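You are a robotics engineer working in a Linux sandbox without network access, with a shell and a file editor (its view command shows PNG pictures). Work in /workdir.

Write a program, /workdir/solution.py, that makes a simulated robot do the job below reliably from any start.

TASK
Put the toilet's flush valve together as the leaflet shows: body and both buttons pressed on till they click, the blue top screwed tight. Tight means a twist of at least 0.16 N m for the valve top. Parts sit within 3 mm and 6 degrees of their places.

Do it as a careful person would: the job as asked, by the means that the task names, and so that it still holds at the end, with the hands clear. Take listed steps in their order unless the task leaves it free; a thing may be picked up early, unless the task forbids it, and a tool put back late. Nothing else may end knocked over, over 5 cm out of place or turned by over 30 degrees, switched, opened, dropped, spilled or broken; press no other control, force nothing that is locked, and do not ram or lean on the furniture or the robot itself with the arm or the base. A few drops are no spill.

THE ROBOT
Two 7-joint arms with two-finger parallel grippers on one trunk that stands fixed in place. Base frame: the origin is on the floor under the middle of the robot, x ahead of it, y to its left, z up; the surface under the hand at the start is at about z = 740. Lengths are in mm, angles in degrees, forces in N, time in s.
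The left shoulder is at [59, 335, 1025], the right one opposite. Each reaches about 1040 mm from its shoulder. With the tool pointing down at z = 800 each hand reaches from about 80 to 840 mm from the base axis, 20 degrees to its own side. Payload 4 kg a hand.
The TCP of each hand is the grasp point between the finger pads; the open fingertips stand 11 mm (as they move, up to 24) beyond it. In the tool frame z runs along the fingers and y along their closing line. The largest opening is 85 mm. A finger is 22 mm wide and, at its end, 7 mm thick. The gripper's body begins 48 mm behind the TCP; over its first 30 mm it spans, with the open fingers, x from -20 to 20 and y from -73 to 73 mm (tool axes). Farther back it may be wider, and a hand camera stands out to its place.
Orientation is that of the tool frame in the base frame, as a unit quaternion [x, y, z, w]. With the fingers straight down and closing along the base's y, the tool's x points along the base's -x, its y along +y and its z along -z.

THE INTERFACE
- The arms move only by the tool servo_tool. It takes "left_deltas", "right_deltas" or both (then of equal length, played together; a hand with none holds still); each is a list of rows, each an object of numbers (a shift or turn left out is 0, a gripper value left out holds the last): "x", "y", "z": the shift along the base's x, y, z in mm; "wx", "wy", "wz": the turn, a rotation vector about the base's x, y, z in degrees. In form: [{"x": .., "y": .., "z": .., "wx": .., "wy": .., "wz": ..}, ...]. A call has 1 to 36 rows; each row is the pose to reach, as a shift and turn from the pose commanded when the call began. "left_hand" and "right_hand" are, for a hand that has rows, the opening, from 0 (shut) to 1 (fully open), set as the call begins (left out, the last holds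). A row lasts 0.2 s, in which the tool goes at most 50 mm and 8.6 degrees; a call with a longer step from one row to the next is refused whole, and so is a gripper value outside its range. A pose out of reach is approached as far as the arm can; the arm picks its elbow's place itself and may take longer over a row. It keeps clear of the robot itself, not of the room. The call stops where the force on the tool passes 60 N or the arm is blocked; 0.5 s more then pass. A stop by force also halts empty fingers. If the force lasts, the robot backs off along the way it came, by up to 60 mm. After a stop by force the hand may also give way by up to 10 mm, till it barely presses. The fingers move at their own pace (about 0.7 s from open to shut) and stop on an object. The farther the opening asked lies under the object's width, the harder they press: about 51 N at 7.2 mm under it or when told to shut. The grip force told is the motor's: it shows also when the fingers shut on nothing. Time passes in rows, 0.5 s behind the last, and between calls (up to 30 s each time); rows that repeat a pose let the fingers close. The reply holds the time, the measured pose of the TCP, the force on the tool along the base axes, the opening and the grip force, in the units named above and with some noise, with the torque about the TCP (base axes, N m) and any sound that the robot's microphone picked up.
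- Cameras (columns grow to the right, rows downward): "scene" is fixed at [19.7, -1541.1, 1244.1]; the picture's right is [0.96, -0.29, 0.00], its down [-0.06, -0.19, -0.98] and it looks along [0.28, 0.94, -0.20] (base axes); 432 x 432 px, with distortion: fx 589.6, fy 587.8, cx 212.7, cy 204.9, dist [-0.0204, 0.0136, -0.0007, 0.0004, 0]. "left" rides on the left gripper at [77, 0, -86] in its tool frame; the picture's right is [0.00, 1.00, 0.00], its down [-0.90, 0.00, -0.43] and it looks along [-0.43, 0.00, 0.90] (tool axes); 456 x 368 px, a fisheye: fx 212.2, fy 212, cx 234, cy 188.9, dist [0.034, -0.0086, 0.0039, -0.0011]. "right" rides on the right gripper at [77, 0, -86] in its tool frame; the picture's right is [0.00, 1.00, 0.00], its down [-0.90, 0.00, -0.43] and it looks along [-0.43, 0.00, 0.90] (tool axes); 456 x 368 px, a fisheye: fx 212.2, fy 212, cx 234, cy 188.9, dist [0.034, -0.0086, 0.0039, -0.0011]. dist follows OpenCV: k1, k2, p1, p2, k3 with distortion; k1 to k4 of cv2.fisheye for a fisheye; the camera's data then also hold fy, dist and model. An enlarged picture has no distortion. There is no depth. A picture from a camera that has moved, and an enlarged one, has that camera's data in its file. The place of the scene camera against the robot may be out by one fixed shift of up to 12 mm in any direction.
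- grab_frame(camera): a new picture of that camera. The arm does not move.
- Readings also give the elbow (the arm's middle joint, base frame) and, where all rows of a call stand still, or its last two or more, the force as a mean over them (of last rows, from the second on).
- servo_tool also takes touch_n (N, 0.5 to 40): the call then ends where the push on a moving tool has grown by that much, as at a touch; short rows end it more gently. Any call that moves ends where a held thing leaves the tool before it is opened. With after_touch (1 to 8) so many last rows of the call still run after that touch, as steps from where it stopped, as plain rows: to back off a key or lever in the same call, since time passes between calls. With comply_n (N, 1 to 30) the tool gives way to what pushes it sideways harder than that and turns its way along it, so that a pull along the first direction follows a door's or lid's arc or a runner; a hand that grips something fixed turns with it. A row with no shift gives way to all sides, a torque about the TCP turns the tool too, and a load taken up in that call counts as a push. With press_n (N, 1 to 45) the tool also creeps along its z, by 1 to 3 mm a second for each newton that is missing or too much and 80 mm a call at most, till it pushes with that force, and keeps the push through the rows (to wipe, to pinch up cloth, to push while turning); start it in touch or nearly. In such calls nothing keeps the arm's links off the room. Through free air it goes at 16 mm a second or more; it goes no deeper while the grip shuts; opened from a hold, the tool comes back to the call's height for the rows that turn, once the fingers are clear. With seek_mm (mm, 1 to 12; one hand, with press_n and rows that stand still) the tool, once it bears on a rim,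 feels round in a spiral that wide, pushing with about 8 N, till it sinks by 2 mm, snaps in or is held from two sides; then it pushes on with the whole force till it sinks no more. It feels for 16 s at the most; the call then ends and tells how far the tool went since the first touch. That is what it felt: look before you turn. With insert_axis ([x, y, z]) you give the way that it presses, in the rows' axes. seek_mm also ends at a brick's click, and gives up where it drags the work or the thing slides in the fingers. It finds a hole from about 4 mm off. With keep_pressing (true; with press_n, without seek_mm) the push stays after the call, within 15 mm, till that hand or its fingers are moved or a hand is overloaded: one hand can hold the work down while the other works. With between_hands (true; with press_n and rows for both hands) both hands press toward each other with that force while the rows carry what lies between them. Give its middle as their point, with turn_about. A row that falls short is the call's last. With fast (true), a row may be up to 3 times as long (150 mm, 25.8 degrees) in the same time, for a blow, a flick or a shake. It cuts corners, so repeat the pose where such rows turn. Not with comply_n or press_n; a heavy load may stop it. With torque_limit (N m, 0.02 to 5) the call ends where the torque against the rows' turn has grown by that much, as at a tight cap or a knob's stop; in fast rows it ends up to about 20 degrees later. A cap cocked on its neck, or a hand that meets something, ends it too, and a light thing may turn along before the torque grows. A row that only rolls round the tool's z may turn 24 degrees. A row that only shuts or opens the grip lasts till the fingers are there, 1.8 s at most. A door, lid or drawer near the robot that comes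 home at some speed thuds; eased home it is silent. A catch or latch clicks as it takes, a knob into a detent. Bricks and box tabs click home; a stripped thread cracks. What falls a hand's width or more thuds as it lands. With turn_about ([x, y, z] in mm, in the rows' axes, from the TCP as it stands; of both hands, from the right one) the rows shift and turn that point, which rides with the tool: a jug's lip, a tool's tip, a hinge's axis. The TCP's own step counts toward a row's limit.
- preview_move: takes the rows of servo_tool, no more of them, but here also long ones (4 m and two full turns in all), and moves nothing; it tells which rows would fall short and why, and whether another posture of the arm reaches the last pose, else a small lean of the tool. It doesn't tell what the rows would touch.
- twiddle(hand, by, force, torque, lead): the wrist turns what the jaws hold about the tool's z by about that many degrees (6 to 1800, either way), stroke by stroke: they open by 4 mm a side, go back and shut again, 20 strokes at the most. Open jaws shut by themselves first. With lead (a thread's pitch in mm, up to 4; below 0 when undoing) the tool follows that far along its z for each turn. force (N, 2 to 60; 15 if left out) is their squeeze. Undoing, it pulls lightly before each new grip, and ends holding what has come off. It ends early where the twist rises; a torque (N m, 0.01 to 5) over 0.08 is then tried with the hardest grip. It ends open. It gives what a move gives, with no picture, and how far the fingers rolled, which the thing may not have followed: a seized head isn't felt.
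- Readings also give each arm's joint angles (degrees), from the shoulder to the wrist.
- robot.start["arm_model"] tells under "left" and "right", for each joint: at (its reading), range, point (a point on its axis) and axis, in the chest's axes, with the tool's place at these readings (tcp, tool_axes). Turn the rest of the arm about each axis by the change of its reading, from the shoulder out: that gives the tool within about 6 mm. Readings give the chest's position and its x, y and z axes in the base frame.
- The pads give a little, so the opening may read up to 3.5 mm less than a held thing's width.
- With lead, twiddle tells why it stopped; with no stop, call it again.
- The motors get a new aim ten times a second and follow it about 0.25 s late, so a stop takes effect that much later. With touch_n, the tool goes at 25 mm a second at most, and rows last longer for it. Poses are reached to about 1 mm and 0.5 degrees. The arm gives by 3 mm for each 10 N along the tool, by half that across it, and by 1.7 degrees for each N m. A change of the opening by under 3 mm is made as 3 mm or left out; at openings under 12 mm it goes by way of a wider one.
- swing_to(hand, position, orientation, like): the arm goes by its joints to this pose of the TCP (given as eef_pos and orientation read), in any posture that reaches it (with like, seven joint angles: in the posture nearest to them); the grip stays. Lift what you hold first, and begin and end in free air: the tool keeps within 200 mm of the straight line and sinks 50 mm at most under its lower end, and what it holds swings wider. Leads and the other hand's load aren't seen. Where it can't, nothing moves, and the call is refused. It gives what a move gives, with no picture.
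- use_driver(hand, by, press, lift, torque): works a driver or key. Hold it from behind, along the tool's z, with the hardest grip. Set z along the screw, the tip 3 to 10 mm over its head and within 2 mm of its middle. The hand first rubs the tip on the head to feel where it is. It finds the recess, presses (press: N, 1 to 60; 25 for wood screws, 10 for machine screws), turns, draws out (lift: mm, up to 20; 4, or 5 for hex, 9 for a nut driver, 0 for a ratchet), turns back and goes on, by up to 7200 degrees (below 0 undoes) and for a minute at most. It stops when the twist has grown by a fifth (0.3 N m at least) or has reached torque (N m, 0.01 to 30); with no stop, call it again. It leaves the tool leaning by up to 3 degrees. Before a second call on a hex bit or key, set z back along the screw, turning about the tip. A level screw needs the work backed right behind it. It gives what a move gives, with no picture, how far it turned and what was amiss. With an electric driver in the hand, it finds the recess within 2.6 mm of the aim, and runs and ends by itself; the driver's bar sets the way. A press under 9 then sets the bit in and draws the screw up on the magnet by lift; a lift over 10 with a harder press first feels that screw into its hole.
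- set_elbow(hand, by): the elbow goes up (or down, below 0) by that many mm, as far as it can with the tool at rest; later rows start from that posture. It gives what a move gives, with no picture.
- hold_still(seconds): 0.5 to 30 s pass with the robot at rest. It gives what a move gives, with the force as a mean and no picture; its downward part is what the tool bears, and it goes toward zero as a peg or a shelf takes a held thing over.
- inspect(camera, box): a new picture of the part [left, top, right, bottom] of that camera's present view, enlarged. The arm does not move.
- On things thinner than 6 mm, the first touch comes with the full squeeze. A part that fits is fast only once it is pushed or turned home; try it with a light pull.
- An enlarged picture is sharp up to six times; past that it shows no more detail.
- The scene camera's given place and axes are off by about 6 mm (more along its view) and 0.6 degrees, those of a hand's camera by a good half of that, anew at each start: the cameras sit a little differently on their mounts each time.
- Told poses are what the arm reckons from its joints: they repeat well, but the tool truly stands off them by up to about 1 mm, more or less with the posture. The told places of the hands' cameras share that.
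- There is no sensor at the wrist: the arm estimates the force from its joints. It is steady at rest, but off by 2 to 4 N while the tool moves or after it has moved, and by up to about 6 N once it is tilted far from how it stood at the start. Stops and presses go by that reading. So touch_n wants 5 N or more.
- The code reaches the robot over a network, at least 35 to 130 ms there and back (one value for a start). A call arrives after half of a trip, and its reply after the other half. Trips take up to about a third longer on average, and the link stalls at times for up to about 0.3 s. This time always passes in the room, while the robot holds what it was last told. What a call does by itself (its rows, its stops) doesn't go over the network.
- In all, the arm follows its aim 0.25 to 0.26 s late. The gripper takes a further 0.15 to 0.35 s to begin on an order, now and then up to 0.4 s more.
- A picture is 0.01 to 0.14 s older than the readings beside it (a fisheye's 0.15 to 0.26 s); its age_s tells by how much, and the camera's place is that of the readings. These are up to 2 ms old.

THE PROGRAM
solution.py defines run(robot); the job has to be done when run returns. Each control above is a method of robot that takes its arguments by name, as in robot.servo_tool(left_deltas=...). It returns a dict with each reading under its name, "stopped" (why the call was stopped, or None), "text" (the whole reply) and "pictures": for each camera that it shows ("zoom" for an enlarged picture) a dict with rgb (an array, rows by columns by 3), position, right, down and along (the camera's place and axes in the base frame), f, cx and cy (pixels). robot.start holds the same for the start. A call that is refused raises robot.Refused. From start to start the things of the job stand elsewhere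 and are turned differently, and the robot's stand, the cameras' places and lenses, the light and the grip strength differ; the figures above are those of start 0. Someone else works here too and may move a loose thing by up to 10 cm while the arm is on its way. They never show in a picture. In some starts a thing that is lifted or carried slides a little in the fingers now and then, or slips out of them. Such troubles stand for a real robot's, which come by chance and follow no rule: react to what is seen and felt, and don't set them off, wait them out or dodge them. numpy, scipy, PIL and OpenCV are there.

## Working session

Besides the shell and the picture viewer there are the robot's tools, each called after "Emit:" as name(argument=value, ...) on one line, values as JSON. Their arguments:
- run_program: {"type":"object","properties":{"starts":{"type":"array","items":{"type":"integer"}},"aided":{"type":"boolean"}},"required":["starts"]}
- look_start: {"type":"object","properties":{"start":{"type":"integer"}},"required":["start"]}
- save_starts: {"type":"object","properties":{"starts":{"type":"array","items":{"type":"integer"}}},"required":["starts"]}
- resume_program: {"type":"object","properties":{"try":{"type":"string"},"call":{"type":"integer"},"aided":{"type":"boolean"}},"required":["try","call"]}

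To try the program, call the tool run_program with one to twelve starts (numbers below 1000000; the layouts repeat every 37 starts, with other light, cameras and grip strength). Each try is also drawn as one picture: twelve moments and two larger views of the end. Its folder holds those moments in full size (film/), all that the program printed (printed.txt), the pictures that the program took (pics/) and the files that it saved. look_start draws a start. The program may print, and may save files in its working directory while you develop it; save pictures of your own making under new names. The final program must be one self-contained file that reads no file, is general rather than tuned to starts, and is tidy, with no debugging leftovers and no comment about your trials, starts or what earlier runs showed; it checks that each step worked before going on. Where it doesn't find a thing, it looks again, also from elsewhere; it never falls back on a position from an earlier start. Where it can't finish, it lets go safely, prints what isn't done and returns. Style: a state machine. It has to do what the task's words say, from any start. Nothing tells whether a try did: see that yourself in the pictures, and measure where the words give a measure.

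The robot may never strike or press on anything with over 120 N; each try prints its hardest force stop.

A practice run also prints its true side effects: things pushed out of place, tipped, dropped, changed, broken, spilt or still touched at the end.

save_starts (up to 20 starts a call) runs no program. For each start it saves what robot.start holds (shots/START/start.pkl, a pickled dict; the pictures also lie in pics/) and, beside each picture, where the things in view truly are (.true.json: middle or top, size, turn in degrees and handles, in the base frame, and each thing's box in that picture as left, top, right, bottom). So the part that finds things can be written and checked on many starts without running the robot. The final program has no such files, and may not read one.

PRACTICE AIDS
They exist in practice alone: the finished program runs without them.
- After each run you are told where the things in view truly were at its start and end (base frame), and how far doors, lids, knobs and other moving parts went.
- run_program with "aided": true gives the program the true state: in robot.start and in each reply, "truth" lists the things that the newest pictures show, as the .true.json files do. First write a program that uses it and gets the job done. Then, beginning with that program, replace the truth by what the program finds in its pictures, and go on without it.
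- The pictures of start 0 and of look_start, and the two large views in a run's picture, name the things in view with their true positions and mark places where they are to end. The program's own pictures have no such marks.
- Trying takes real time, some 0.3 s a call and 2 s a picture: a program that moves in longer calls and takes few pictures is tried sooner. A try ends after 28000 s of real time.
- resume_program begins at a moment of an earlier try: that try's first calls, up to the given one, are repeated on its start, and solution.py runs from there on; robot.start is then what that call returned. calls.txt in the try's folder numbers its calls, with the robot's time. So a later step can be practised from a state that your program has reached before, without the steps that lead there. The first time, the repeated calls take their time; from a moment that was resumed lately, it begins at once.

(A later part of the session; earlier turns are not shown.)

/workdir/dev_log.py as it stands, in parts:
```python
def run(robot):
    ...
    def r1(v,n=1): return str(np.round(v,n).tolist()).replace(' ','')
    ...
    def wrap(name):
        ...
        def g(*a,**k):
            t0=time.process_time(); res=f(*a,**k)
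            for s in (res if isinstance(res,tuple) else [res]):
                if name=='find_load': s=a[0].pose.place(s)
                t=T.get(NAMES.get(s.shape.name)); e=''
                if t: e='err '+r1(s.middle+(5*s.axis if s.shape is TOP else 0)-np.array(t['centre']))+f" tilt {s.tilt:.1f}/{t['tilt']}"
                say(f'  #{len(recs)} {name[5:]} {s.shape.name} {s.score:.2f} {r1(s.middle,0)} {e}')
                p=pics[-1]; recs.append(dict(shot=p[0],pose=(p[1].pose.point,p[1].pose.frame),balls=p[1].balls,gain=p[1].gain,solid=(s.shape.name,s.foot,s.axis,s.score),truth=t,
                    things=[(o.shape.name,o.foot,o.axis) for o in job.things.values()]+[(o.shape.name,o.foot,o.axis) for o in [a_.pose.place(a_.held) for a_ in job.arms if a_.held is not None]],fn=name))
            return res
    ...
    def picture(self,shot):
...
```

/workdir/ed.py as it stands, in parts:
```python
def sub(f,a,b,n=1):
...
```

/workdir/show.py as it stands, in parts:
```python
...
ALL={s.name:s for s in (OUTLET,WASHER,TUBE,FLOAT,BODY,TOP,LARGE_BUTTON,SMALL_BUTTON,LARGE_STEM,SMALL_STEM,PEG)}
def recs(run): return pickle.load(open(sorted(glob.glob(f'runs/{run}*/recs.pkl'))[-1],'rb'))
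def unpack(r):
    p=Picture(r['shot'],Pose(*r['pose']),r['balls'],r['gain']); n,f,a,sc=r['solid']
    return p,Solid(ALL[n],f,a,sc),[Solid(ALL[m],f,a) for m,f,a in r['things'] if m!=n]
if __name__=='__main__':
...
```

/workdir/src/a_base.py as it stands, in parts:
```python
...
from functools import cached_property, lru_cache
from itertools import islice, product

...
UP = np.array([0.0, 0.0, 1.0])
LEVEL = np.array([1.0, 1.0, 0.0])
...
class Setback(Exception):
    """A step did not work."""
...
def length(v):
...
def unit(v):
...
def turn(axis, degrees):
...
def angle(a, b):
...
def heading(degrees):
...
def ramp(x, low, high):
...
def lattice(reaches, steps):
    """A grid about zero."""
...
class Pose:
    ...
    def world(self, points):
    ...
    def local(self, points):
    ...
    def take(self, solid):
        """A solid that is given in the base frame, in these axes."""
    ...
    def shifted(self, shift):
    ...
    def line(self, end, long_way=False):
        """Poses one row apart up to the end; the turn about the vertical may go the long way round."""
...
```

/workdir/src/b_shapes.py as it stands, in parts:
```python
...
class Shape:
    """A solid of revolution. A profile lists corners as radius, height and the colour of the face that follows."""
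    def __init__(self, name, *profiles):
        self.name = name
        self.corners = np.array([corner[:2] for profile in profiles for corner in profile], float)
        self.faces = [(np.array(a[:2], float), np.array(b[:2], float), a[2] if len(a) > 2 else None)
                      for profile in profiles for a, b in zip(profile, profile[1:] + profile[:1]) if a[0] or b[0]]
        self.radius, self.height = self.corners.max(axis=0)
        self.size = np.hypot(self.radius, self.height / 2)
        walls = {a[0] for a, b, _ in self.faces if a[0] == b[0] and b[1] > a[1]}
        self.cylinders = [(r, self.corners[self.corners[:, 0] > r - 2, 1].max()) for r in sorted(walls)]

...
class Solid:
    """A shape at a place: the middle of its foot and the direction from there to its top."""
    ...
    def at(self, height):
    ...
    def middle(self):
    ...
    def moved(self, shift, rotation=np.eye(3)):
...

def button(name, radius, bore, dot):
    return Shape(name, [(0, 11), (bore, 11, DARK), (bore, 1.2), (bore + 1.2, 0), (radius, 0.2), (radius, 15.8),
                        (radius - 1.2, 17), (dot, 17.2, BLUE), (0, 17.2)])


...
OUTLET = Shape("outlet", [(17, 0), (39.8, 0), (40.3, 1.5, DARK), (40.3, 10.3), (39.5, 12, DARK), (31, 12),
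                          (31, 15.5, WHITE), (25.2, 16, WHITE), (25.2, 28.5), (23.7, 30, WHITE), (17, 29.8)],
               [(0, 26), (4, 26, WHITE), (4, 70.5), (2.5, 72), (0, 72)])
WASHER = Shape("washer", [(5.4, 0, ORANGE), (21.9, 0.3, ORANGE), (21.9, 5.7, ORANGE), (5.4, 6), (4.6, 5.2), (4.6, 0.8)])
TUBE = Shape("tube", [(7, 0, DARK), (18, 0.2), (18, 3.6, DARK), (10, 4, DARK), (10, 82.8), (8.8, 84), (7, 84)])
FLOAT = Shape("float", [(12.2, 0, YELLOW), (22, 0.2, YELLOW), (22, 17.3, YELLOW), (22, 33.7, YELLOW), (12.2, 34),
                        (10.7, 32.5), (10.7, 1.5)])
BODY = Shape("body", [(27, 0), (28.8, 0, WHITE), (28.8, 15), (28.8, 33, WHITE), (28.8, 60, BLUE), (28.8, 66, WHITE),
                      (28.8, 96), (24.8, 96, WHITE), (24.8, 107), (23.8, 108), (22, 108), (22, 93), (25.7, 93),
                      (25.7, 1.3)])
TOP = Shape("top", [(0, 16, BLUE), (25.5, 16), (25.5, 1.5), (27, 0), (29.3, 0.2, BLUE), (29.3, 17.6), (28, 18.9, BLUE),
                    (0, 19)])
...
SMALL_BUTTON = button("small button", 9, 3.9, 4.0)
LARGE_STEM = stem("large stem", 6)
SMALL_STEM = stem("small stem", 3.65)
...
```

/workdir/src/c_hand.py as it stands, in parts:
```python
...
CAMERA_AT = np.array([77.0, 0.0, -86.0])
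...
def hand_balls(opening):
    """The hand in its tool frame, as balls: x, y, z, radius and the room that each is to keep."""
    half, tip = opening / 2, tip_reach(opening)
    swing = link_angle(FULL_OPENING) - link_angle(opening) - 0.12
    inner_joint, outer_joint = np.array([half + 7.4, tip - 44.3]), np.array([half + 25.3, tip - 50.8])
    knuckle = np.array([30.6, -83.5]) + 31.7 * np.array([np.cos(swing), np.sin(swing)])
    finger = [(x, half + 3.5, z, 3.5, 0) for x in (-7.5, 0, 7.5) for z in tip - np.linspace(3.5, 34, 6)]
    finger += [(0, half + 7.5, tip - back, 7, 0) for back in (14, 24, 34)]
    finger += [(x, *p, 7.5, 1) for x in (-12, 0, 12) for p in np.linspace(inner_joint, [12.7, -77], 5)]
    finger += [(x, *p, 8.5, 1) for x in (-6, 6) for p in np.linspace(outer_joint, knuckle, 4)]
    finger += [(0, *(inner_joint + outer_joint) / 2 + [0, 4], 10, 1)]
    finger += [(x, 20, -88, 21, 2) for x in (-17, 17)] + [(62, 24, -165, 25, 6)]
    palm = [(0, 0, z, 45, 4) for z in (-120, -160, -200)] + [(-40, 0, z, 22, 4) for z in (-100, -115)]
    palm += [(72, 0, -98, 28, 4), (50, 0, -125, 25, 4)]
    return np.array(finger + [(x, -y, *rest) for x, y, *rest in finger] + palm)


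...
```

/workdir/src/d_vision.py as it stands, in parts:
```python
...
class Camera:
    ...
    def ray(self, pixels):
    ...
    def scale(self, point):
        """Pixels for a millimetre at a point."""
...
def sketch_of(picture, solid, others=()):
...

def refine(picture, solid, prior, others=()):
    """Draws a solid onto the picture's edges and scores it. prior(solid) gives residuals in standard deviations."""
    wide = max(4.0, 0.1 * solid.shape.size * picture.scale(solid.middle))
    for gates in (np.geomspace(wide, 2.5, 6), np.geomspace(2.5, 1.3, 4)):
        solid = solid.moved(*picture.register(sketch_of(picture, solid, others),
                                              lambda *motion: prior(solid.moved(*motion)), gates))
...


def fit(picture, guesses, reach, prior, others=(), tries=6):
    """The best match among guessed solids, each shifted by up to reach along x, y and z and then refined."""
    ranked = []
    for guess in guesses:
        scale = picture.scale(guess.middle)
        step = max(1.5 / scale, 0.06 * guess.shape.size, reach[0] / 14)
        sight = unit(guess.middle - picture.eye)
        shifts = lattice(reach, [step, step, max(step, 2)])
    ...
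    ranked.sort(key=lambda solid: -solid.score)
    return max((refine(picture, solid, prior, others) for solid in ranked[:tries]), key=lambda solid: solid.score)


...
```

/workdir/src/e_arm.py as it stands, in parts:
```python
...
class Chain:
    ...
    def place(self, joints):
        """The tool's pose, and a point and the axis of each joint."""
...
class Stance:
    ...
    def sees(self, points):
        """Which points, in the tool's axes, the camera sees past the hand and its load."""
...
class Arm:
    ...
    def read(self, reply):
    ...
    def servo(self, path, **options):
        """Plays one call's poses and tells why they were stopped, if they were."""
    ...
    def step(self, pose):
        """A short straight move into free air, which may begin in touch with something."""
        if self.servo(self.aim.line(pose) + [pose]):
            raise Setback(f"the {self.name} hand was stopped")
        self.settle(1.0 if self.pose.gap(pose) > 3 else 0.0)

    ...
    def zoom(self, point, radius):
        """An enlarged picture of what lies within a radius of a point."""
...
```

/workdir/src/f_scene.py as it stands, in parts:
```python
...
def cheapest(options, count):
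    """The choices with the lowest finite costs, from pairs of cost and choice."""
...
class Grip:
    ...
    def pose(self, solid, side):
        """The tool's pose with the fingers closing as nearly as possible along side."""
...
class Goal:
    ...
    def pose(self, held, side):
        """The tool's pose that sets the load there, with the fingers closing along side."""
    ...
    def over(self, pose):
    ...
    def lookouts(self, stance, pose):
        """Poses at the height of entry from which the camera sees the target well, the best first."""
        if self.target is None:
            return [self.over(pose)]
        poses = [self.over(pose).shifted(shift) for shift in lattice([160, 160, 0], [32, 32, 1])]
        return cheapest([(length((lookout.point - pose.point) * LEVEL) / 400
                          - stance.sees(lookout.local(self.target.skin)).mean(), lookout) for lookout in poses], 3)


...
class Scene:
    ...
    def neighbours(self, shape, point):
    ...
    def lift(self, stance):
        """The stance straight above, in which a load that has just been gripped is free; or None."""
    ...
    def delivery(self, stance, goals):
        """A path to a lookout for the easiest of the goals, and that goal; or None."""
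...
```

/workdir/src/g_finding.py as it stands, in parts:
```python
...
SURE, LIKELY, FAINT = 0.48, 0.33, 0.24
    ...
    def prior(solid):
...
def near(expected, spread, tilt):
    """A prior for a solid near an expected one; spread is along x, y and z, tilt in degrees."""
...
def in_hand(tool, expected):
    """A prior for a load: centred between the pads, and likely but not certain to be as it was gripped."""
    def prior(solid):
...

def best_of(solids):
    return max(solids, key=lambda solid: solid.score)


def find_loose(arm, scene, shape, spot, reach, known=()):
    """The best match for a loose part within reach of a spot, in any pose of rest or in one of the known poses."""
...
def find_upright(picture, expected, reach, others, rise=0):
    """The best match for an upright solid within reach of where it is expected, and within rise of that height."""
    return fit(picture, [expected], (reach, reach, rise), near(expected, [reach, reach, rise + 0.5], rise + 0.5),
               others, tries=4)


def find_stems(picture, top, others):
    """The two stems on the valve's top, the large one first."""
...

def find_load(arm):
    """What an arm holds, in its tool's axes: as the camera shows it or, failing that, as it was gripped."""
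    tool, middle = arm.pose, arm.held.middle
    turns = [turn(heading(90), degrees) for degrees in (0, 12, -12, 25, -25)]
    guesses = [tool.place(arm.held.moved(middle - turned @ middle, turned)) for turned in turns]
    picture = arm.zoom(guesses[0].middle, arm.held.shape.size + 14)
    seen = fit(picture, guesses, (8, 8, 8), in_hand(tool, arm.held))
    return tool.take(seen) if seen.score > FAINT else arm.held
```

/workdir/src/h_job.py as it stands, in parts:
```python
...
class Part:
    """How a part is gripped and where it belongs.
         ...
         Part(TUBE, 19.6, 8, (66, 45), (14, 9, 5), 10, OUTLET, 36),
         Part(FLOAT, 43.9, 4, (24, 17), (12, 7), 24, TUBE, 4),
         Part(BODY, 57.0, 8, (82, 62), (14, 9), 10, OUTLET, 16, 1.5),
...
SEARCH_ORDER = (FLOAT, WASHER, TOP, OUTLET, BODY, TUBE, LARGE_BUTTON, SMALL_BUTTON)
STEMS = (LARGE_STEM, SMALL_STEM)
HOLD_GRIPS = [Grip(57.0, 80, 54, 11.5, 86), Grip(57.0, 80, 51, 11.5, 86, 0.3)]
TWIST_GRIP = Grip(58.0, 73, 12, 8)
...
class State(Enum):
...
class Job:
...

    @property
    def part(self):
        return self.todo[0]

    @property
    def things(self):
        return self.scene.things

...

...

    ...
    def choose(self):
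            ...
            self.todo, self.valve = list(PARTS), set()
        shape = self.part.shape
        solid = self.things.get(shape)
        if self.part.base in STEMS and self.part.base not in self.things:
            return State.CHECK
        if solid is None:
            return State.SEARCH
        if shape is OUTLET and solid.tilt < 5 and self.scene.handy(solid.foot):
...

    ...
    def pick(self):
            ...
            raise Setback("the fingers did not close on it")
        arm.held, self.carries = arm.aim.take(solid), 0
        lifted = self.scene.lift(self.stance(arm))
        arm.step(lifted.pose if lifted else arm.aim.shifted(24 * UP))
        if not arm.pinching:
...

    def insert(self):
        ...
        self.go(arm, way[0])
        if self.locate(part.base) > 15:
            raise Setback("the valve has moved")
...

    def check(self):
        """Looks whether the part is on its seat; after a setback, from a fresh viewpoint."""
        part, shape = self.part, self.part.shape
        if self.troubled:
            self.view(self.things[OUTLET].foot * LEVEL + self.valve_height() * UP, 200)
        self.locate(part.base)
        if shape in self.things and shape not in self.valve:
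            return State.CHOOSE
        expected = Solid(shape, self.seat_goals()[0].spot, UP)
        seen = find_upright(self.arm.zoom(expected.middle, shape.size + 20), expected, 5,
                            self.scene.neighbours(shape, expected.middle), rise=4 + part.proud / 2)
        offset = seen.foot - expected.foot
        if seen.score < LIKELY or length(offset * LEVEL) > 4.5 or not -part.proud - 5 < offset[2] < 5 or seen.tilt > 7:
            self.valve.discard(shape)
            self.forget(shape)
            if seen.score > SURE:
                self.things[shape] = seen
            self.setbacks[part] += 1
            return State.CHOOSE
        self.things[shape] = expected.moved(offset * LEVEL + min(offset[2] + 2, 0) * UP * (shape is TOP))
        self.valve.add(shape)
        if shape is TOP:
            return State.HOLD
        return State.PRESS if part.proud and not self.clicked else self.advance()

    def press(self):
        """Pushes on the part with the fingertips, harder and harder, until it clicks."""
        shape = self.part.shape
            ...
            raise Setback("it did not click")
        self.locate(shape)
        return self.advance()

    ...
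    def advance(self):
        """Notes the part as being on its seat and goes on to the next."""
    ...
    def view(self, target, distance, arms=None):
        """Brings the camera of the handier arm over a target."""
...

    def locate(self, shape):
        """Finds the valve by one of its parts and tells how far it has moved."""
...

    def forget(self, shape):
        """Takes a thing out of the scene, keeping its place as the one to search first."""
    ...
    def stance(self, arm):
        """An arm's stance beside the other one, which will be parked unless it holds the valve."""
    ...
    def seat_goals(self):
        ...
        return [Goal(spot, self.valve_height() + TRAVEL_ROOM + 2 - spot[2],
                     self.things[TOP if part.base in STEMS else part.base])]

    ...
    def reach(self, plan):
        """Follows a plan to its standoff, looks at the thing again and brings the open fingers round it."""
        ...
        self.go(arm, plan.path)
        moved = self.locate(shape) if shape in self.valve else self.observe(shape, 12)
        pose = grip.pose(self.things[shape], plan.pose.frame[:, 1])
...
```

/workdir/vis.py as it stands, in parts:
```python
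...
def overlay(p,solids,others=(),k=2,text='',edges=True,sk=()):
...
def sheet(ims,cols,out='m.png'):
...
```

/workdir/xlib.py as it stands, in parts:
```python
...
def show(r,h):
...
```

```bash
cd /workdir && cat vis.py && python3 show.py 016_ 19 26 33 46 52 55 56 63 && python3 -c "
from PIL import Image; print(Image.open('m.png').size)"; sed -n '28,60p' runs/016_start0/log.txt | cut -c1-200
```

```text
import pickle,glob,sys,time,json
for f in sorted(glob.glob('/workdir/src/[a-z]_*.py')): exec(compile(open(f).read(),f,'exec'))
from PIL import Image
def load(n,shift=0.0):
    import os
    if os.path.exists(n+'.pkl'): s=pickle.load(open(n+'.pkl','rb'))
    else:
        s=json.load(open(n+'.json')); s['rgb']=np.array(Image.open(n+'.png').convert('RGB'))
    return Picture(s,pose_of(s).shifted(shift))
def overlay(p,solids,others=(),k=2,text='',edges=True,sk=()):
    im=cv2.resize(np.uint8(255*(p.rgb/255)**.8),None,fx=k,fy=k,interpolation=cv2.INTER_CUBIC)
    if edges:
        for q in ((p.edges[0]+.5)*k-.5).round().astype(int):
            if 0<=q[0]<im.shape[1] and 0<=q[1]<im.shape[0]: im[q[1],q[0]]=(0,255,0)
    for s in [sketch_of(p,s,[o for o in list(others)+list(solids) if o is not s and o.shape is not s.shape]) for s in solids]+list(sk):
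        for q in ((p.project(s.points)+.5)*k-.5): cv2.circle(im,(int(q[0]*16),int(q[1]*16)),20,(255,0,0),-1,cv2.LINE_AA,4)
    im=np.ascontiguousarray(im[::-1,::-1]); cv2.putText(im,text,(4,16),0,.55,(255,255,0),1,cv2.LINE_AA)
    return im
def sheet(ims,cols,out='m.png'):
    h=max(i.shape[0] for i in ims);w=max(i.shape[1] for i in ims);M=np.zeros((h*-(-len(ims)//cols),w*cols,3),np.uint8)
    for k,i in enumerate(ims): M[k//cols*h:k//cols*h+i.shape[0],k%cols*w:k%cols*w+i.shape[1]]=i
    Image.fromarray(M).save(out)
(1824, 912)
    servo_tool r hand): the force on the tool changed by as much as  [440.5,37.3,840.3] F [0.0,-0.0,-0.0] op 42.8 14.1
    servo_tool r hand): the force on the tool changed by as much as  [440.7,37.3,835.3] F [-1.0,2.0,0.0] op 43.6 24.3
  !! it did not come to rest at its place
RECOVER washer t=58 cpu=20 
INSERT washer t=60 cpu=20 
  #20 upright outlet 0.78 [441.0,35.0,783.0] err [-0.5,0.6,-0.6] tilt 0.3/0
  #21 load washer 0.69 [440.0,36.0,842.0] err [0.7,0.3,0.1] tilt 42.3/43
  !! it has shifted in the fingers
RECOVER washer t=62 cpu=21 
INSERT washer t=65 cpu=21 
SET_DOWN washer t=65 cpu=21 
  #22 load washer 0.73 [399.0,-108.0,785.0] err [0.1,0.0,-1.5] tilt 28.2/31
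    servo_tool r  hand): the force on the tool changed by as much as [399.8,-110.6,777.3] F [-1.0,1.0,2.0] op 43.6 23.5
  #23 loose washer 0.72 [400.0,-112.0,751.0] err [-0.3,0.0,0.2] tilt 0.2/0
CHOOSE washer t=76 cpu=22 
PICK washer t=76 cpu=22 right lean 0 h 5 d 3.5
  #24 loose washer 0.85 [400.0,-112.0,751.0] err [-0.1,0.5,-0.1] tilt 0.4/0
    servo_tool r  [399.5,-111.4,772.1] F [0.0,1.0,1.0] op 42.8 13.4
INSERT washer t=86 cpu=22 
  #25 upright outlet 0.78 [441.0,35.0,784.0] err [0.1,1.1,-0.4] tilt 0.2/0
  #26 load washer 0.64 [441.0,33.0,834.0] err [0.2,-2.0,-2.8] tilt 0.3/1
    servo_tool r hand): the force on the tool changed by as much as  [441.0,37.7,842.2] F [0.0,1.0,1.0] op 42.4 13.6
    servo_tool r hand): the force on the tool changed by as much as  [441.2,38.4,836.5] F [-0.0,-1.0,1.0] op 43.2 16.1
  !! it did not come to rest at its place
RECOVER washer t=96 cpu=23 
INSERT washer t=98 cpu=23 
  #27 upright outlet 0.77 [441.0,33.0,784.0] err [-0.2,0.3,0.0] tilt 0.3/0
  #28 load washer 0.55 [441.0,33.0,842.0] err [0.2,-0.7,-0.4] tilt 29.8/47
  !! it has shifted in the fingers
RECOVER washer t=100 cpu=23 
INSERT washer t=103 cpu=23 
SET_DOWN washer t=103 cpu=23 
  #29 load washer 0.78 [399.0,-107.0,788.0] err [0.6,0.5,-0.5] tilt 48.4/47
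```

View /workdir/m.png

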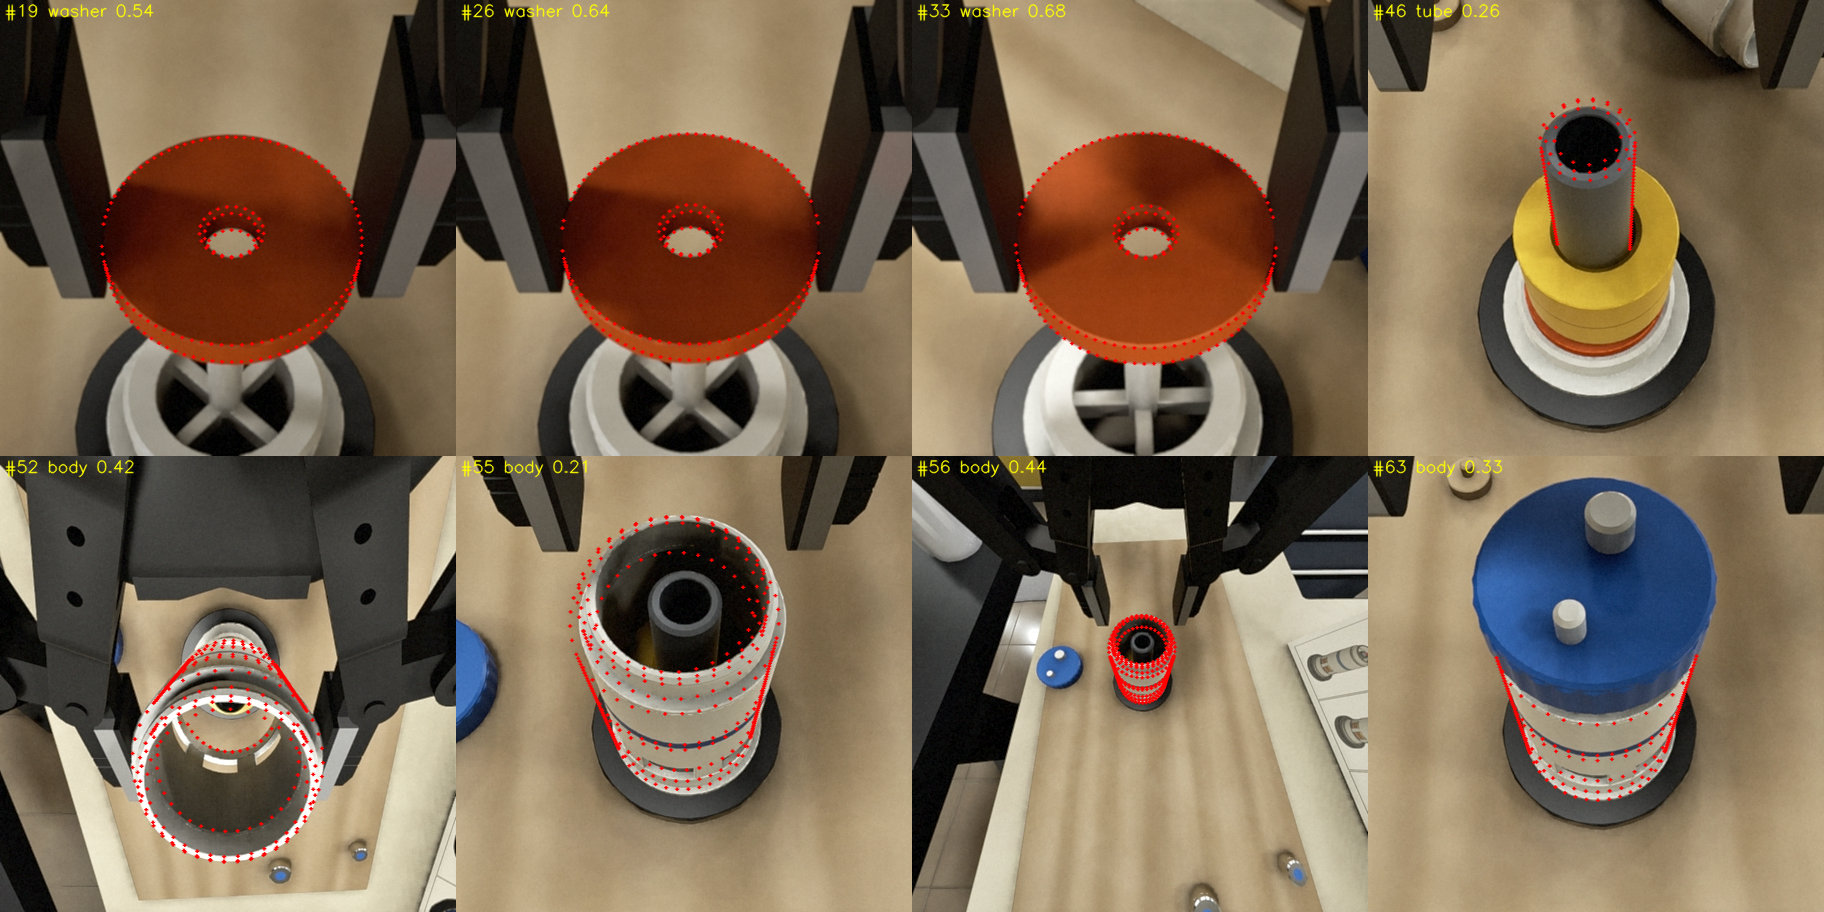

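```bash
cd /workdir && cat ed.py && python3 - <<'E'
from ed import sub
sub('b_shapes.py','''        self.name = name
        self.corners''','''        self.name, self.profiles = name, profiles
        self.corners''')
sub('b_shapes.py','''def button(name''','''def stacked(solids):
    """Upright solids on one axis, as one."""
    foot = min((solid.foot for solid in solids), key=lambda foot: foot[2])
    profiles = [[(r, h + solid.foot[2] - foot[2], *colour) for r, h, *colour in profile]
                for solid in solids for profile in solid.shape.profiles]
    return Solid(Shape("valve", *profiles), foot, UP)


def button(name''')
E
cat > t1.py <<'E'
from show import *
R=recs('016_'); ims=[]
for i in [20,32,39,41,44,46,47,48,51,53,55,56,57,60,61,63,64]:
    r=R[i]; p,s,o=unpack(r); al=[Solid(ALL[m],f,a) for m,f,a in r['things']]
    out=[x for x in al if x.shape is OUTLET][0]
    v=[x for x in al if length((x.foot-out.foot)*LEVEL)<5 and x.tilt<.01]; o=[x for x in al if x not in v]
    k=stacked(v); t0=time.time(); reach=120 if i in(47,56,61,64) else 6
    f=find_upright(p,k,reach,o)
    print(i,len(v),f'{s.score:.2f} -> {f.score:.2f}',np.round(f.at(s.middle[2]-f.foot[2])[:2]-r['truth']['centre'][:2],1),np.round(f.foot[2]-748,1),round(f.tilt,1),round(time.time()-t0,1))
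    ims.append(overlay(p,[f],o,k=1,text=f'#{i} {f.score:.2f}',edges=False))
sheet([ims[i] for i in (4,5,8,10,13,15)],3)
E
python3 t1.py
```

```text
def sub(f,a,b,n=1):
    f='/workdir/src/'+f if not f.startswith('/') else f
    s=open(f).read(); assert a in s,(f,a); open(f,'w').write(s.replace(a,b,n))
20 1 0.78 -> 0.78 [-0.5  0.6] -0.6 0.3 0.1
32 1 0.72 -> 0.72 [0.3 1.1] -0.1 0.4 0.1
39 2 0.74 -> 0.75 [0.2 0.8] 0.2 0.4 0.1
41 3 0.72 -> 0.73 [0.4 0.4] 0.1 0.4 0.1
44 3 0.69 -> 0.70 [0.5 0.6] -0.5 0.3 0.1
46 4 0.26 -> 0.60 [0.3 0.7] -0.2 0.2 0.1
47 4 0.19 -> 0.69 [0.9 0.4] 0.2 0.2 0.2
48 4 0.64 -> 0.63 [1.2 0.7] -0.3 0.2 0.1
51 4 0.33 -> 0.22 [ 0.6 -3.3] -0.1 0.1 0.1
53 5 0.44 -> 0.49 [-0.3 -0.9] 0.3 0.8 0.1
55 5 0.21 -> 0.46 [0.6 0.2] 0.0 0.3 0.1
56 5 0.44 -> 0.49 [ 0.7 -0.9] 0.7 0.4 0.2
57 5 0.73 -> 0.46 [1.8 1.7] -0.4 0.8 0.2
60 5 0.31 -> 0.12 [1.5 5. ] -0.6 0.6 0.2
61 5 0.49 -> 0.15 [ 6.8 -0.2] -0.1 0.1 0.2
63 6 0.33 -> 0.71 [0.6 0.4] -0.3 0.5 0.1
64 6 0.43 -> 0.72 [ 0.8 -0.3] 0.1 0.4 0.2
```

View /workdir/m.png

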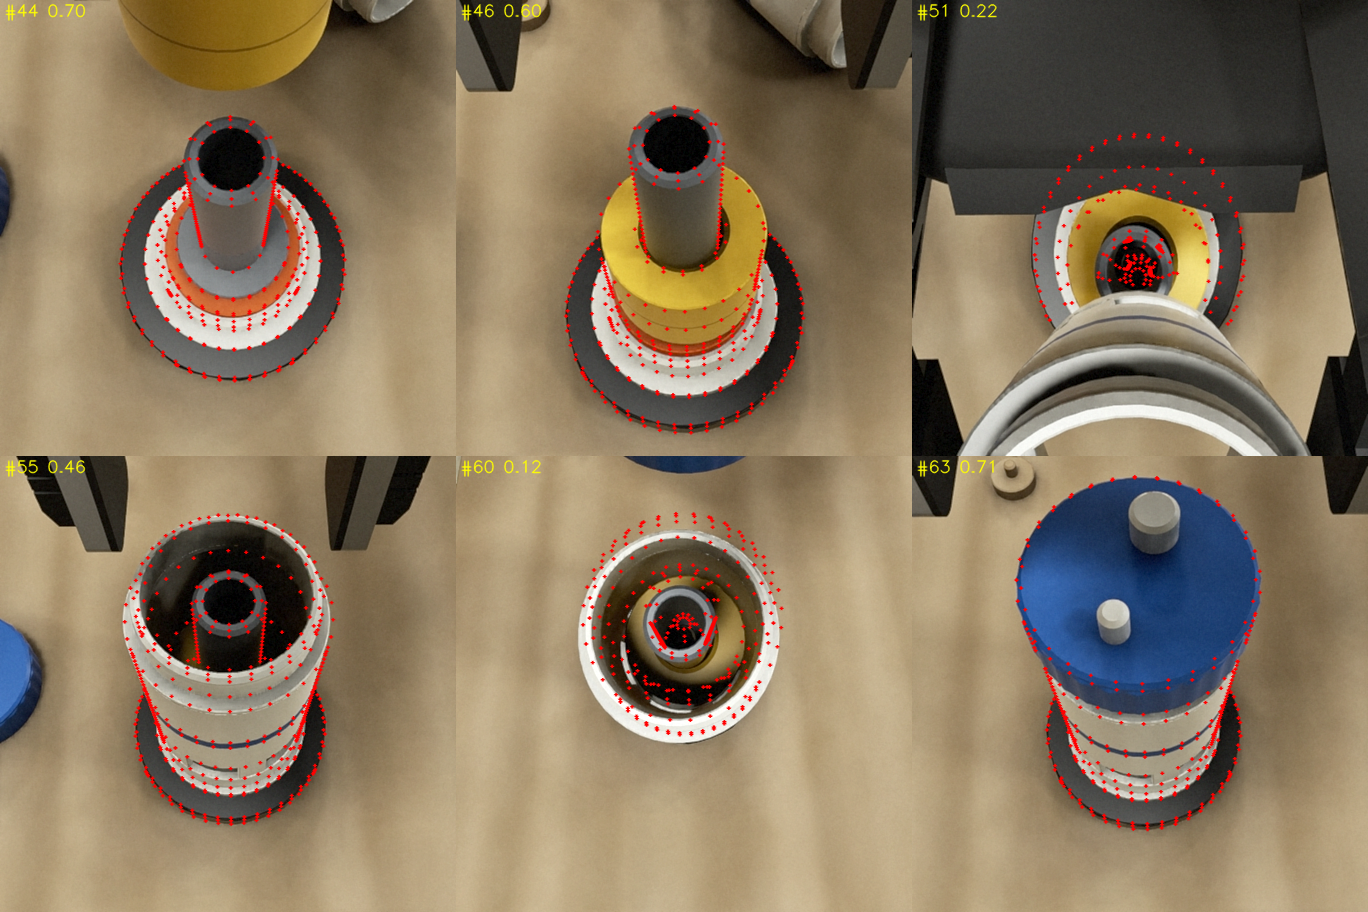

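```bash
cd /workdir && cat > t2.py <<'E'
from show import *
R=recs('016_'); ims=[]
for i in [52,56,51]:
    p,s,o=unpack(R[i]); im=np.uint8(255*(p.rgb/255)**.6); m=np.uint8(p.free<1e3)
    c,_=cv2.findContours(m,cv2.RETR_LIST,cv2.CHAIN_APPROX_NONE); cv2.drawContours(im,c,-1,(0,255,0),1); ims.append(im[::-1,::-1])
sheet(ims,3)
# palm edge rays in camera mount axes
p,s,o=unpack(R[51]); M=np.array([[0,1,0],[-.9,0,-.43],[-.43,0,.9]]).T
for px in [(955-912,213),(1130-912,188),(1297-912,213),(920-912,180)]:
    r=p.ray(np.array([455-px[0],455-px[1]],float)); print(np.round(r,3))
print(np.round(p.pose.frame,2))
E
python3 t2.py
```

```text
[-0.214  0.02  -0.977]
[-0.016  0.043 -0.999]
[ 0.175  0.02  -0.984]
[-0.247  0.049 -0.968]
[[-1.    0.   -0.  ]
 [ 0.    0.82 -0.57]
 [ 0.   -0.57 -0.82]]
```

View /workdir/m.png

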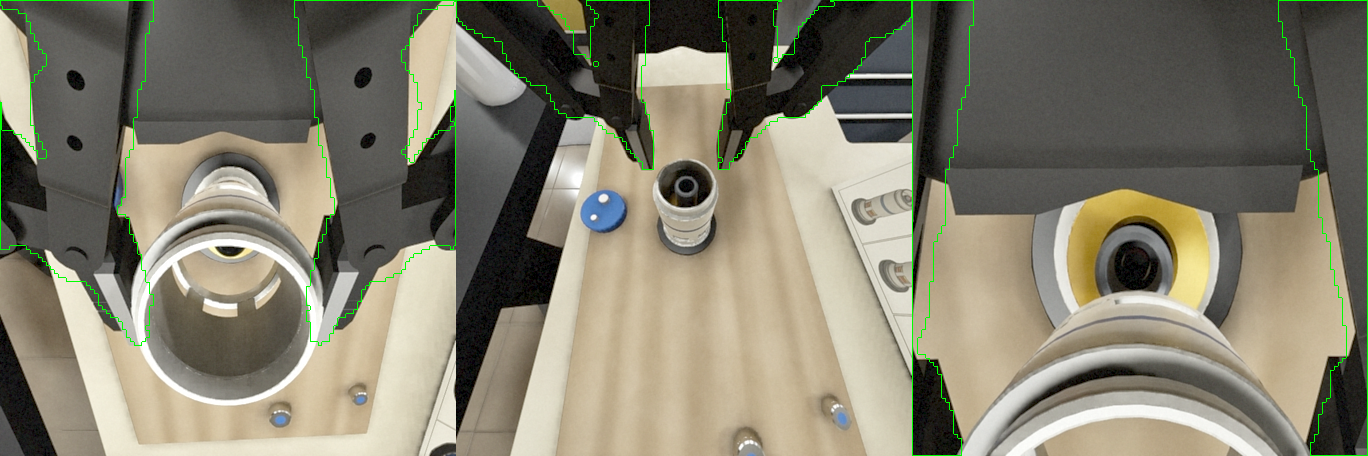

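```bash
cd /workdir && python3 - <<'E'
from ed import sub
sub('c_hand.py',"""    finger += [(x, 20, -88""","""    finger += [(x, 5, -59, 10.5, 0) for x in (-10, 10)] + [(0, 3, -72, 21, 0)]
    finger += [(x, 20, -88""")
sub('d_vision.py','''def refine(picture, solid, prior, others=()):
    """Draws a solid onto the picture's edges and scores it. prior(solid) gives residuals in standard deviations."""
    wide = max(4.0, 0.1 * solid.shape.size * picture.scale(solid.middle))
''','''def refine(picture, solid, off, prior, others):
    """Draws a solid that may be off by so much onto the picture's edges, and scores it."""
    wide = max(4.0, off * picture.scale(solid.middle))
''')
sub('d_vision.py','''def fit(picture, guesses, reach, prior, others=(), tries=6):
    """The best match among guessed solids, each shifted by up to reach along x, y and z and then refined."""
    ranked = []
''','''def fit(picture, guesses, reach, prior, others=(), tries=6, grain=0.06):
    """The best match among guessed solids, each shifted by up to reach along x, y and z and then refined.

    prior(solid) gives residuals in standard deviations. The shifts lie apart by grain, a share of the solid's size.
    """
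    ranked = []
''')
sub('d_vision.py',"0.06 * guess.shape.size, reach[0] / 14)","grain * guess.shape.size, reach[0] / 14)")
sub('d_vision.py',"    return max((refine(picture, solid, prior, others) for solid in ranked[:tries]), key=lambda solid: solid.score)",
"    return best_of(refine(picture, solid, 1.7 * step, prior, others) for solid in ranked[:tries])")
sub('d_vision.py',"def fit(picture","def best_of(solids):\n    return max(solids, key=lambda solid: solid.score)\n\n\ndef fit(picture")
sub('g_finding.py',"def best_of(solids):\n    return max(solids, key=lambda solid: solid.score)\n\n\n","")
sub('g_finding.py',"               others, tries=4)","               others, grain=0.015)")
E
python3 t1.py; cat > t3.py <<'E'
from show import *
R=recs('016_'); ims=[]
for i in [19,26,33,21,35,40,45,52,62]:
    r=R[i]; p,s,o=unpack(r); e=[Solid(ALL[m],f,a) for m,f,a in r['things']][-1]
    tr=np.array(r['truth']['centre'])-(5*s.axis if s.shape is TOP else 0)
    v=unit(sketch_of(p,s).points.mean(0)-p.eye); d=s.middle-e.middle
    W=np.array([1/.7,1/.7,1/2.])**2; t=np.clip((W*d)@v/((W*v)@v+1/4),-3,3)
    print(i,s.shape.name,'gripped',np.round(e.middle-tr,1),round(e.tilt,1),'seen',np.round(s.middle-tr,1),round(s.tilt,1),'v',np.round(v,2),round(t,1),'new',np.round(s.middle-t*v-tr,1),r['truth']['tilt'])
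E
python3 t3.py
```

```text
20 1 0.78 -> 0.78 [-0.5  0.6] -0.6 0.3 0.3
32 1 0.72 -> 0.72 [0.3 1.1] -0.1 0.4 0.3
39 2 0.74 -> 0.75 [0.2 0.8] 0.2 0.4 0.3
41 3 0.72 -> 0.68 [0.4 0.4] 0.4 0.1 0.3
44 3 0.69 -> 0.69 [0.5 0.6] -0.5 0.3 0.3
46 4 0.26 -> 0.60 [0.3 0.7] -0.2 0.2 0.3
47 4 0.19 -> 0.69 [0.9 0.4] 0.2 0.2 0.3
48 4 0.64 -> 0.55 [ 1.2 -0.4] -0.8 1.1 0.3
51 4 0.33 -> 0.37 [0.3 0.5] -0.1 0.6 0.2
53 5 0.44 -> 0.63 [-0.3 -0.9] -0.5 0.1 0.3
55 5 0.21 -> 0.53 [ 0.2 -0.1] 0.5 0.7 0.3
56 5 0.44 -> 0.49 [ 0.7 -0.9] 0.7 0.4 0.3
57 5 0.73 -> 0.62 [1.6 1.3] 0.1 0.3 0.3
60 5 0.31 -> 0.26 [1.4 0.8] 0.3 0.7 0.3
61 5 0.49 -> 0.21 [-1.3  1.6] 0.2 1.0 0.3
63 6 0.33 -> 0.72 [0.6 0.4] -0.3 0.5 0.3
64 6 0.43 -> 0.72 [ 0.8 -0.4] 0.2 0.4 0.3
19 washer gripped [ 0.4  0.4 -0.4] 0.3 seen [ 0.6 -1.5 -2.3] 1.0 v [-0.01 -0.6  -0.8 ] 2.4 new [ 0.7 -0.1 -0.4] 1
26 washer gripped [ 0.1  0.8 -0.1] 0.2 seen [ 0.2 -2.  -2.8] 0.3 v [-0.01 -0.59 -0.81] 3.0 new [ 0.2 -0.3 -0.3] 1
33 washer gripped [ 0.4  0.1 -0.3] 0.1 seen [-0.3 -0.6 -2.9] 1.4 v [-0.42 -0.41 -0.81] 1.5 new [ 0.4  0.  -1.7] 0
21 washer gripped [ 0.9 -1.6 -4.5] 0.2 seen [0.7 0.3 0.1] 42.3 v [-0.   -0.63 -0.78] -2.8 new [ 0.7 -1.4 -2.1] 43
35 washer gripped [ 0.1  0.1 -4. ] 0.0 seen [ 0.3  0.8 -0.3] 25.1 v [-0.41 -0.4  -0.82] -1.4 new [-0.2  0.2 -1.5] 25
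40 tube gripped [ 0.3  0.5 -1.3] 0.3 seen [ 0.   0.2 -1. ] 0.3 v [-0.39 -0.37 -0.84] 0.4 new [ 0.2  0.3 -0.6] 0
45 float gripped [-0.   1.1  0. ] 0.2 seen [-0.2  0.3 -0.7] 1.1 v [-0.01  0.6  -0.8 ] -0.6 new [-0.2  0.7 -1.2] 1
52 body gripped [ 0.8 -0.  -0.2] 0.1 seen [ 1.1 -2.6 -0.9] 0.6 v [-0.   -0.24 -0.97] 2.4 new [ 1.1 -2.1  1.5] 0
62 top gripped [ 0.4 -0.   0.5] 0.0 seen [0.2 0.4 0.2] 0.2 v [-0.01  0.6  -0.8 ] 0.4 new [0.2 0.1 0.5] 0
```

```bash
cd /workdir && cat > t4.py <<'E'
from show import *
R=recs('016_'); r=R[52]; p,s,o=unpack(r); e=[Solid(ALL[m],f,a) for m,f,a in r['things']][-1]
f=fit(p,[e],(3,3,3),near(e,[1,1,1],1),grain=.015); print(f.score,np.round(f.middle-r['truth']['centre'],1),f.tilt, r['truth'])
ims=[overlay(p,[x],[],k=2,text=t,edges=False)[100:620,200:700] for x,t in ((e,'gripped'),(s,'seen'),(f,'stiff'))]
sheet(ims,3)
E
python3 t4.py
```

```text
0.4983744397677415 [ 0.6 -1.1  1.3] 0.27526824925050003 {'name': 'valve body', 'centre': [441.0, 35.0, 936.0], 'size': [58.0, 58.0, 108.0], 'yaw': 110.0, 'tilt': 0, 'foot_top_z': [882.0, 990.0]}
```

View /workdir/m.png

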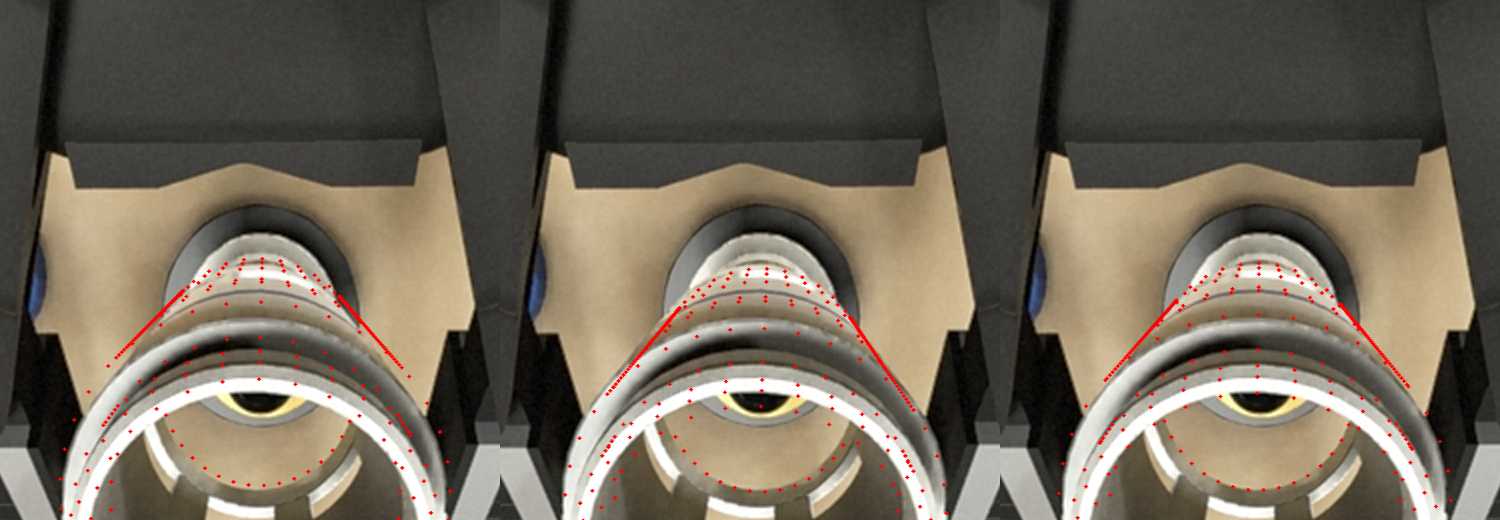

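```bash
cd /workdir && python3 - <<'E'
from ed import sub
sub('a_base.py',"from itertools import islice, product","from itertools import product")
s=open('src/g_finding.py').read(); i=s.index('def find_load')
open('src/g_finding.py','w').write(s[:i]+'''def find_load(arm):
    """What an arm holds, in its tool's axes: as the camera shows it or, failing that, as it was gripped.

    A picture tells the distance poorly, so that is settled by taking a load to slide downward sooner than sideways.
    """
    tool, middle, prior = arm.pose, arm.held.middle, in_hand(arm.pose, arm.held)
    turns = [turn(heading(90), degrees) for degrees in (0, 12, -12, 25, -25, 40, -40)]
    guesses = [tool.place(arm.held.moved(middle - turned @ middle, turned)) for turned in turns]
    picture = arm.zoom(tool.world(middle), arm.held.shape.size + 14)
    seen = best_of([fit(picture, guesses, (8, 8, 8), prior), fit(picture, guesses[:1], (2, 2, 2), prior, grain=0.015)])
    sight = unit(seen.middle - picture.eye)
    weighted = sight * [2, 2, 0.25]
    too_far = np.clip(weighted @ (seen.middle - tool.world(middle)) / (weighted @ sight + 0.25), -3, 3)
    return tool.take(seen.moved(-too_far * sight)) if seen.score > FAINT else arm.held
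''')
sub('e_arm.py','''        if self.servo(self.aim.line(pose) + [pose]):
            raise''','''        stopped = self.servo(self.aim.line(pose) + [pose])
        if stopped and "left the tool" in stopped:
            stopped = self.servo(self.aim.line(pose) + [pose])
        if stopped:
            raise''')
sub('f_scene.py','''        """Poses at the height of entry from which the camera sees the target well, the best first."""
        if self.target is None:
            return [self.over(pose)]
        poses = [self.over(pose).shifted(shift) for shift in lattice([160, 160, 0], [32, 32, 1])]
        return cheapest([(length((lookout.point - pose.point) * LEVEL) / 400
                          - stance.sees(lookout.local(self.target.skin)).mean(), lookout) for lookout in poses], 3)
''','''        """Poses at the height of entry from which the camera sees the target whole and aslant, the best first."""
        def cost(lookout):
            slant = angle(lookout.world(CAMERA_AT) - self.target.middle, UP)
            return (length((lookout.point - pose.point) * LEVEL) / 500 + 0.5 * ramp(slant, 22, 10)
                    - stance.sees(lookout.local(self.target.skin)).mean())

        if self.target is None:
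            return [self.over(pose)]
        poses = [self.over(pose).shifted(shift) for shift in lattice([160, 160, 0], [32, 32, 1])]
        return sorted(poses, key=cost)[:4]
''')
sub('h_job.py',"Part(FLOAT, 43.9, 4, (24, 17)","Part(FLOAT, 43.9, 4, (26, 17)")
sub('h_job.py','''STEMS = (LARGE_STEM, SMALL_STEM)
''','''CENTRED = {OUTLET, WASHER, TUBE, FLOAT, BODY, TOP}
STEMS = (LARGE_STEM, SMALL_STEM)
RESERVED = "the seat of a lost part"
''')
sub('h_job.py','''    @property
    def clicked(self):''','''    @property
    def stack(self):
        return stacked([self.things[key] for key in self.valve & CENTRED])

    @property
    def clicked(self):''')
sub('h_job.py','''        arm.held, self.carries = arm.aim.take(solid), 0
''','''        arm.held, self.carries = arm.aim.take(solid), 0
        self.things.pop(RESERVED, None)
''')
sub('h_job.py',"        if self.locate(part.base) > 15:","        if self.locate() > 15:")
s=open('src/h_job.py').read(); i=s.index('    def check(self):'); j=s.index('    def press(self):')
s=s[:i]+'''    def check(self):
        """Looks whether the part is on its seat; after a setback, from a fresh viewpoint."""
        part, shape = self.part, self.part.shape
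        if self.troubled:
            self.view(self.stack.at(self.stack.shape.height), 200)
        self.things.pop(RESERVED, None)
        self.locate(doubted=shape)
        if shape in self.things and shape not in self.valve:
            return State.CHOOSE
        expected = Solid(shape, self.seat_goals()[0].spot, UP)
        seen = find_upright(self.arm.zoom(expected.middle, shape.size + 20), expected, 5,
                            self.scene.neighbours(shape, expected.middle), rise=4 + part.proud / 2)
        offset = seen.foot - expected.foot
        if seen.score > LIKELY and length(offset * LEVEL) < 4.5 and -part.proud - 5 < offset[2] < 5 and seen.tilt < 7:
            self.things[shape] = expected.moved(offset * LEVEL + min(offset[2] + 2, 0) * UP * (shape is TOP))
            self.valve.add(shape)
            if shape is TOP:
                return State.HOLD
            return State.PRESS if part.proud and not self.clicked else self.advance()
        if not self.troubled:
            raise Setback("it does not seem to be on its seat")
        self.valve.discard(shape)
        self.forget(shape)
        self.things.update({shape: seen} if seen.score > SURE else {RESERVED: replace(expected, score=1.0)})
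        return State.CHOOSE

'''+s[j:]
i=s.index('    def locate(self'); j=s.index('    def forget(')
s=s[:i]+'''    def locate(self, doubted=None):
        """Finds the valve, without counting on a doubted part, and tells how far it has moved."""
        arm, sure = self.arm, self.valve & CENTRED - {doubted}
        known = seen = stacked([self.things[key] for key in sure])
        others = [self.things[key] for key in self.valve - sure - set(STEMS)]
        others += [arm.pose.place(arm.held)] if arm.held is not None else []
        for reach in (6, 120, 12):
            guess = known.moved((seen.foot - known.foot) * LEVEL * (reach == 12))
            seen = find_upright(arm.zoom(guess.middle, known.shape.size + reach), guess, reach, others)
            shift = (seen.foot - known.foot) * LEVEL
            if reach < 120 and seen.score > (FAINT if length(shift) < 3 else LIKELY):
                break
        else:
            raise Setback("the valve is not in sight")
        self.things.update({key: self.things[key].moved(shift) for key in self.valve})
        if self.part.base in STEMS and SMALL_BUTTON not in self.valve:
            stems = find_stems(arm.zoom(self.things[TOP].at(TOP.height), 40), self.things[TOP], others)
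            if stems[0].score < LIKELY:
                raise Setback("the stems are not in sight")
            self.things.update(zip(STEMS, stems))
            self.valve.update(STEMS)
        return length(shift)

'''+s[j:]
open('src/h_job.py','w').write(s)
sub('h_job.py','''        self.locate(shape)
        return self.advance()''','''        self.locate()
        return self.advance()''')
sub('h_job.py',"moved = self.locate(shape) if","moved = self.locate() if")
sub('h_job.py',"                     self.things[TOP if part.base in STEMS else part.base])]","                     self.things[TOP] if part.base in STEMS else self.stack)]")
sub('h_job.py','''        shape = self.part.shape
        solid = self.things.pop(shape)
        lifted = self.scene.lift(replace(stance, held=stance.pose.take(solid)))
        way = lifted and self.scene.delivery(lifted, goals)
        self.things[shape] = solid
        return way''','''        gone = {key: self.things.pop(key) for key in (self.part.shape, RESERVED) if key in self.things}
        lifted = self.scene.lift(replace(stance, held=stance.pose.take(gone[self.part.shape])))
        way = lifted and self.scene.delivery(lifted, goals)
        self.things.update(gone)
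        return way''')
sub('/workdir/dev_log.py',"t=T.get(NAMES.get(s.shape.name)); e=''","t=T.get(NAMES.get(s.shape.name)); e=''\n                if s.shape.name=='valve' and 'valve outlet' in T: e='err '+r1(s.foot+36*s.axis-np.array(T['valve outlet']['centre']))")
sub('/workdir/dev_log.py',"solid=(s.shape.name,s.foot,s.axis,s.score),truth=t,","solid=(s.shape.name,s.foot,s.axis,s.score),truth=t,profiles=s.shape.profiles,")
sub('/workdir/show.py',"return p,Solid(ALL[n],f,a,sc),[Solid(ALL[m],f,a) for m,f,a in r['things'] if m!=n]","return p,Solid(ALL.get(n) or Shape(n,*r['profiles']),f,a,sc),[Solid(ALL[m],g,b) for m,g,b in r['things'] if m!=n and (n!='valve' or length((g-f)*LEVEL)>8)]")
E
./build.sh dev_log.py; cat both.sh; grep -n "locate\|find_" fake.py | head
```

```text
#!/bin/bash
export OMP_NUM_THREADS=1 OPENBLAS_NUM_THREADS=1
s=$1; shift
python3 $s 0 "$@" > /tmp/o0 2>&1 & python3 $s 1 "$@" > /tmp/o1 2>&1; wait; cat /tmp/o0 /tmp/o1
40:vis.find_loose=floose
41:vis.find_upright=lambda p,e,*a,**k: replace(e,score=.8)
42:vis.find_stems=lambda p,top,o:(Solid(LARGE_STEM,top.at(19)+12*heading(40),UP,.8),Solid(SMALL_STEM,top.at(19)-16*heading(40),UP,.8))
43:vis.find_load=lambda arm: arm.held
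49:        _,leaf=find_plate(P,drawing_borders(),Pose(board.world([220,-130,-8]),board.frame),[90,160,21],np.array([8,8,3.]))
```

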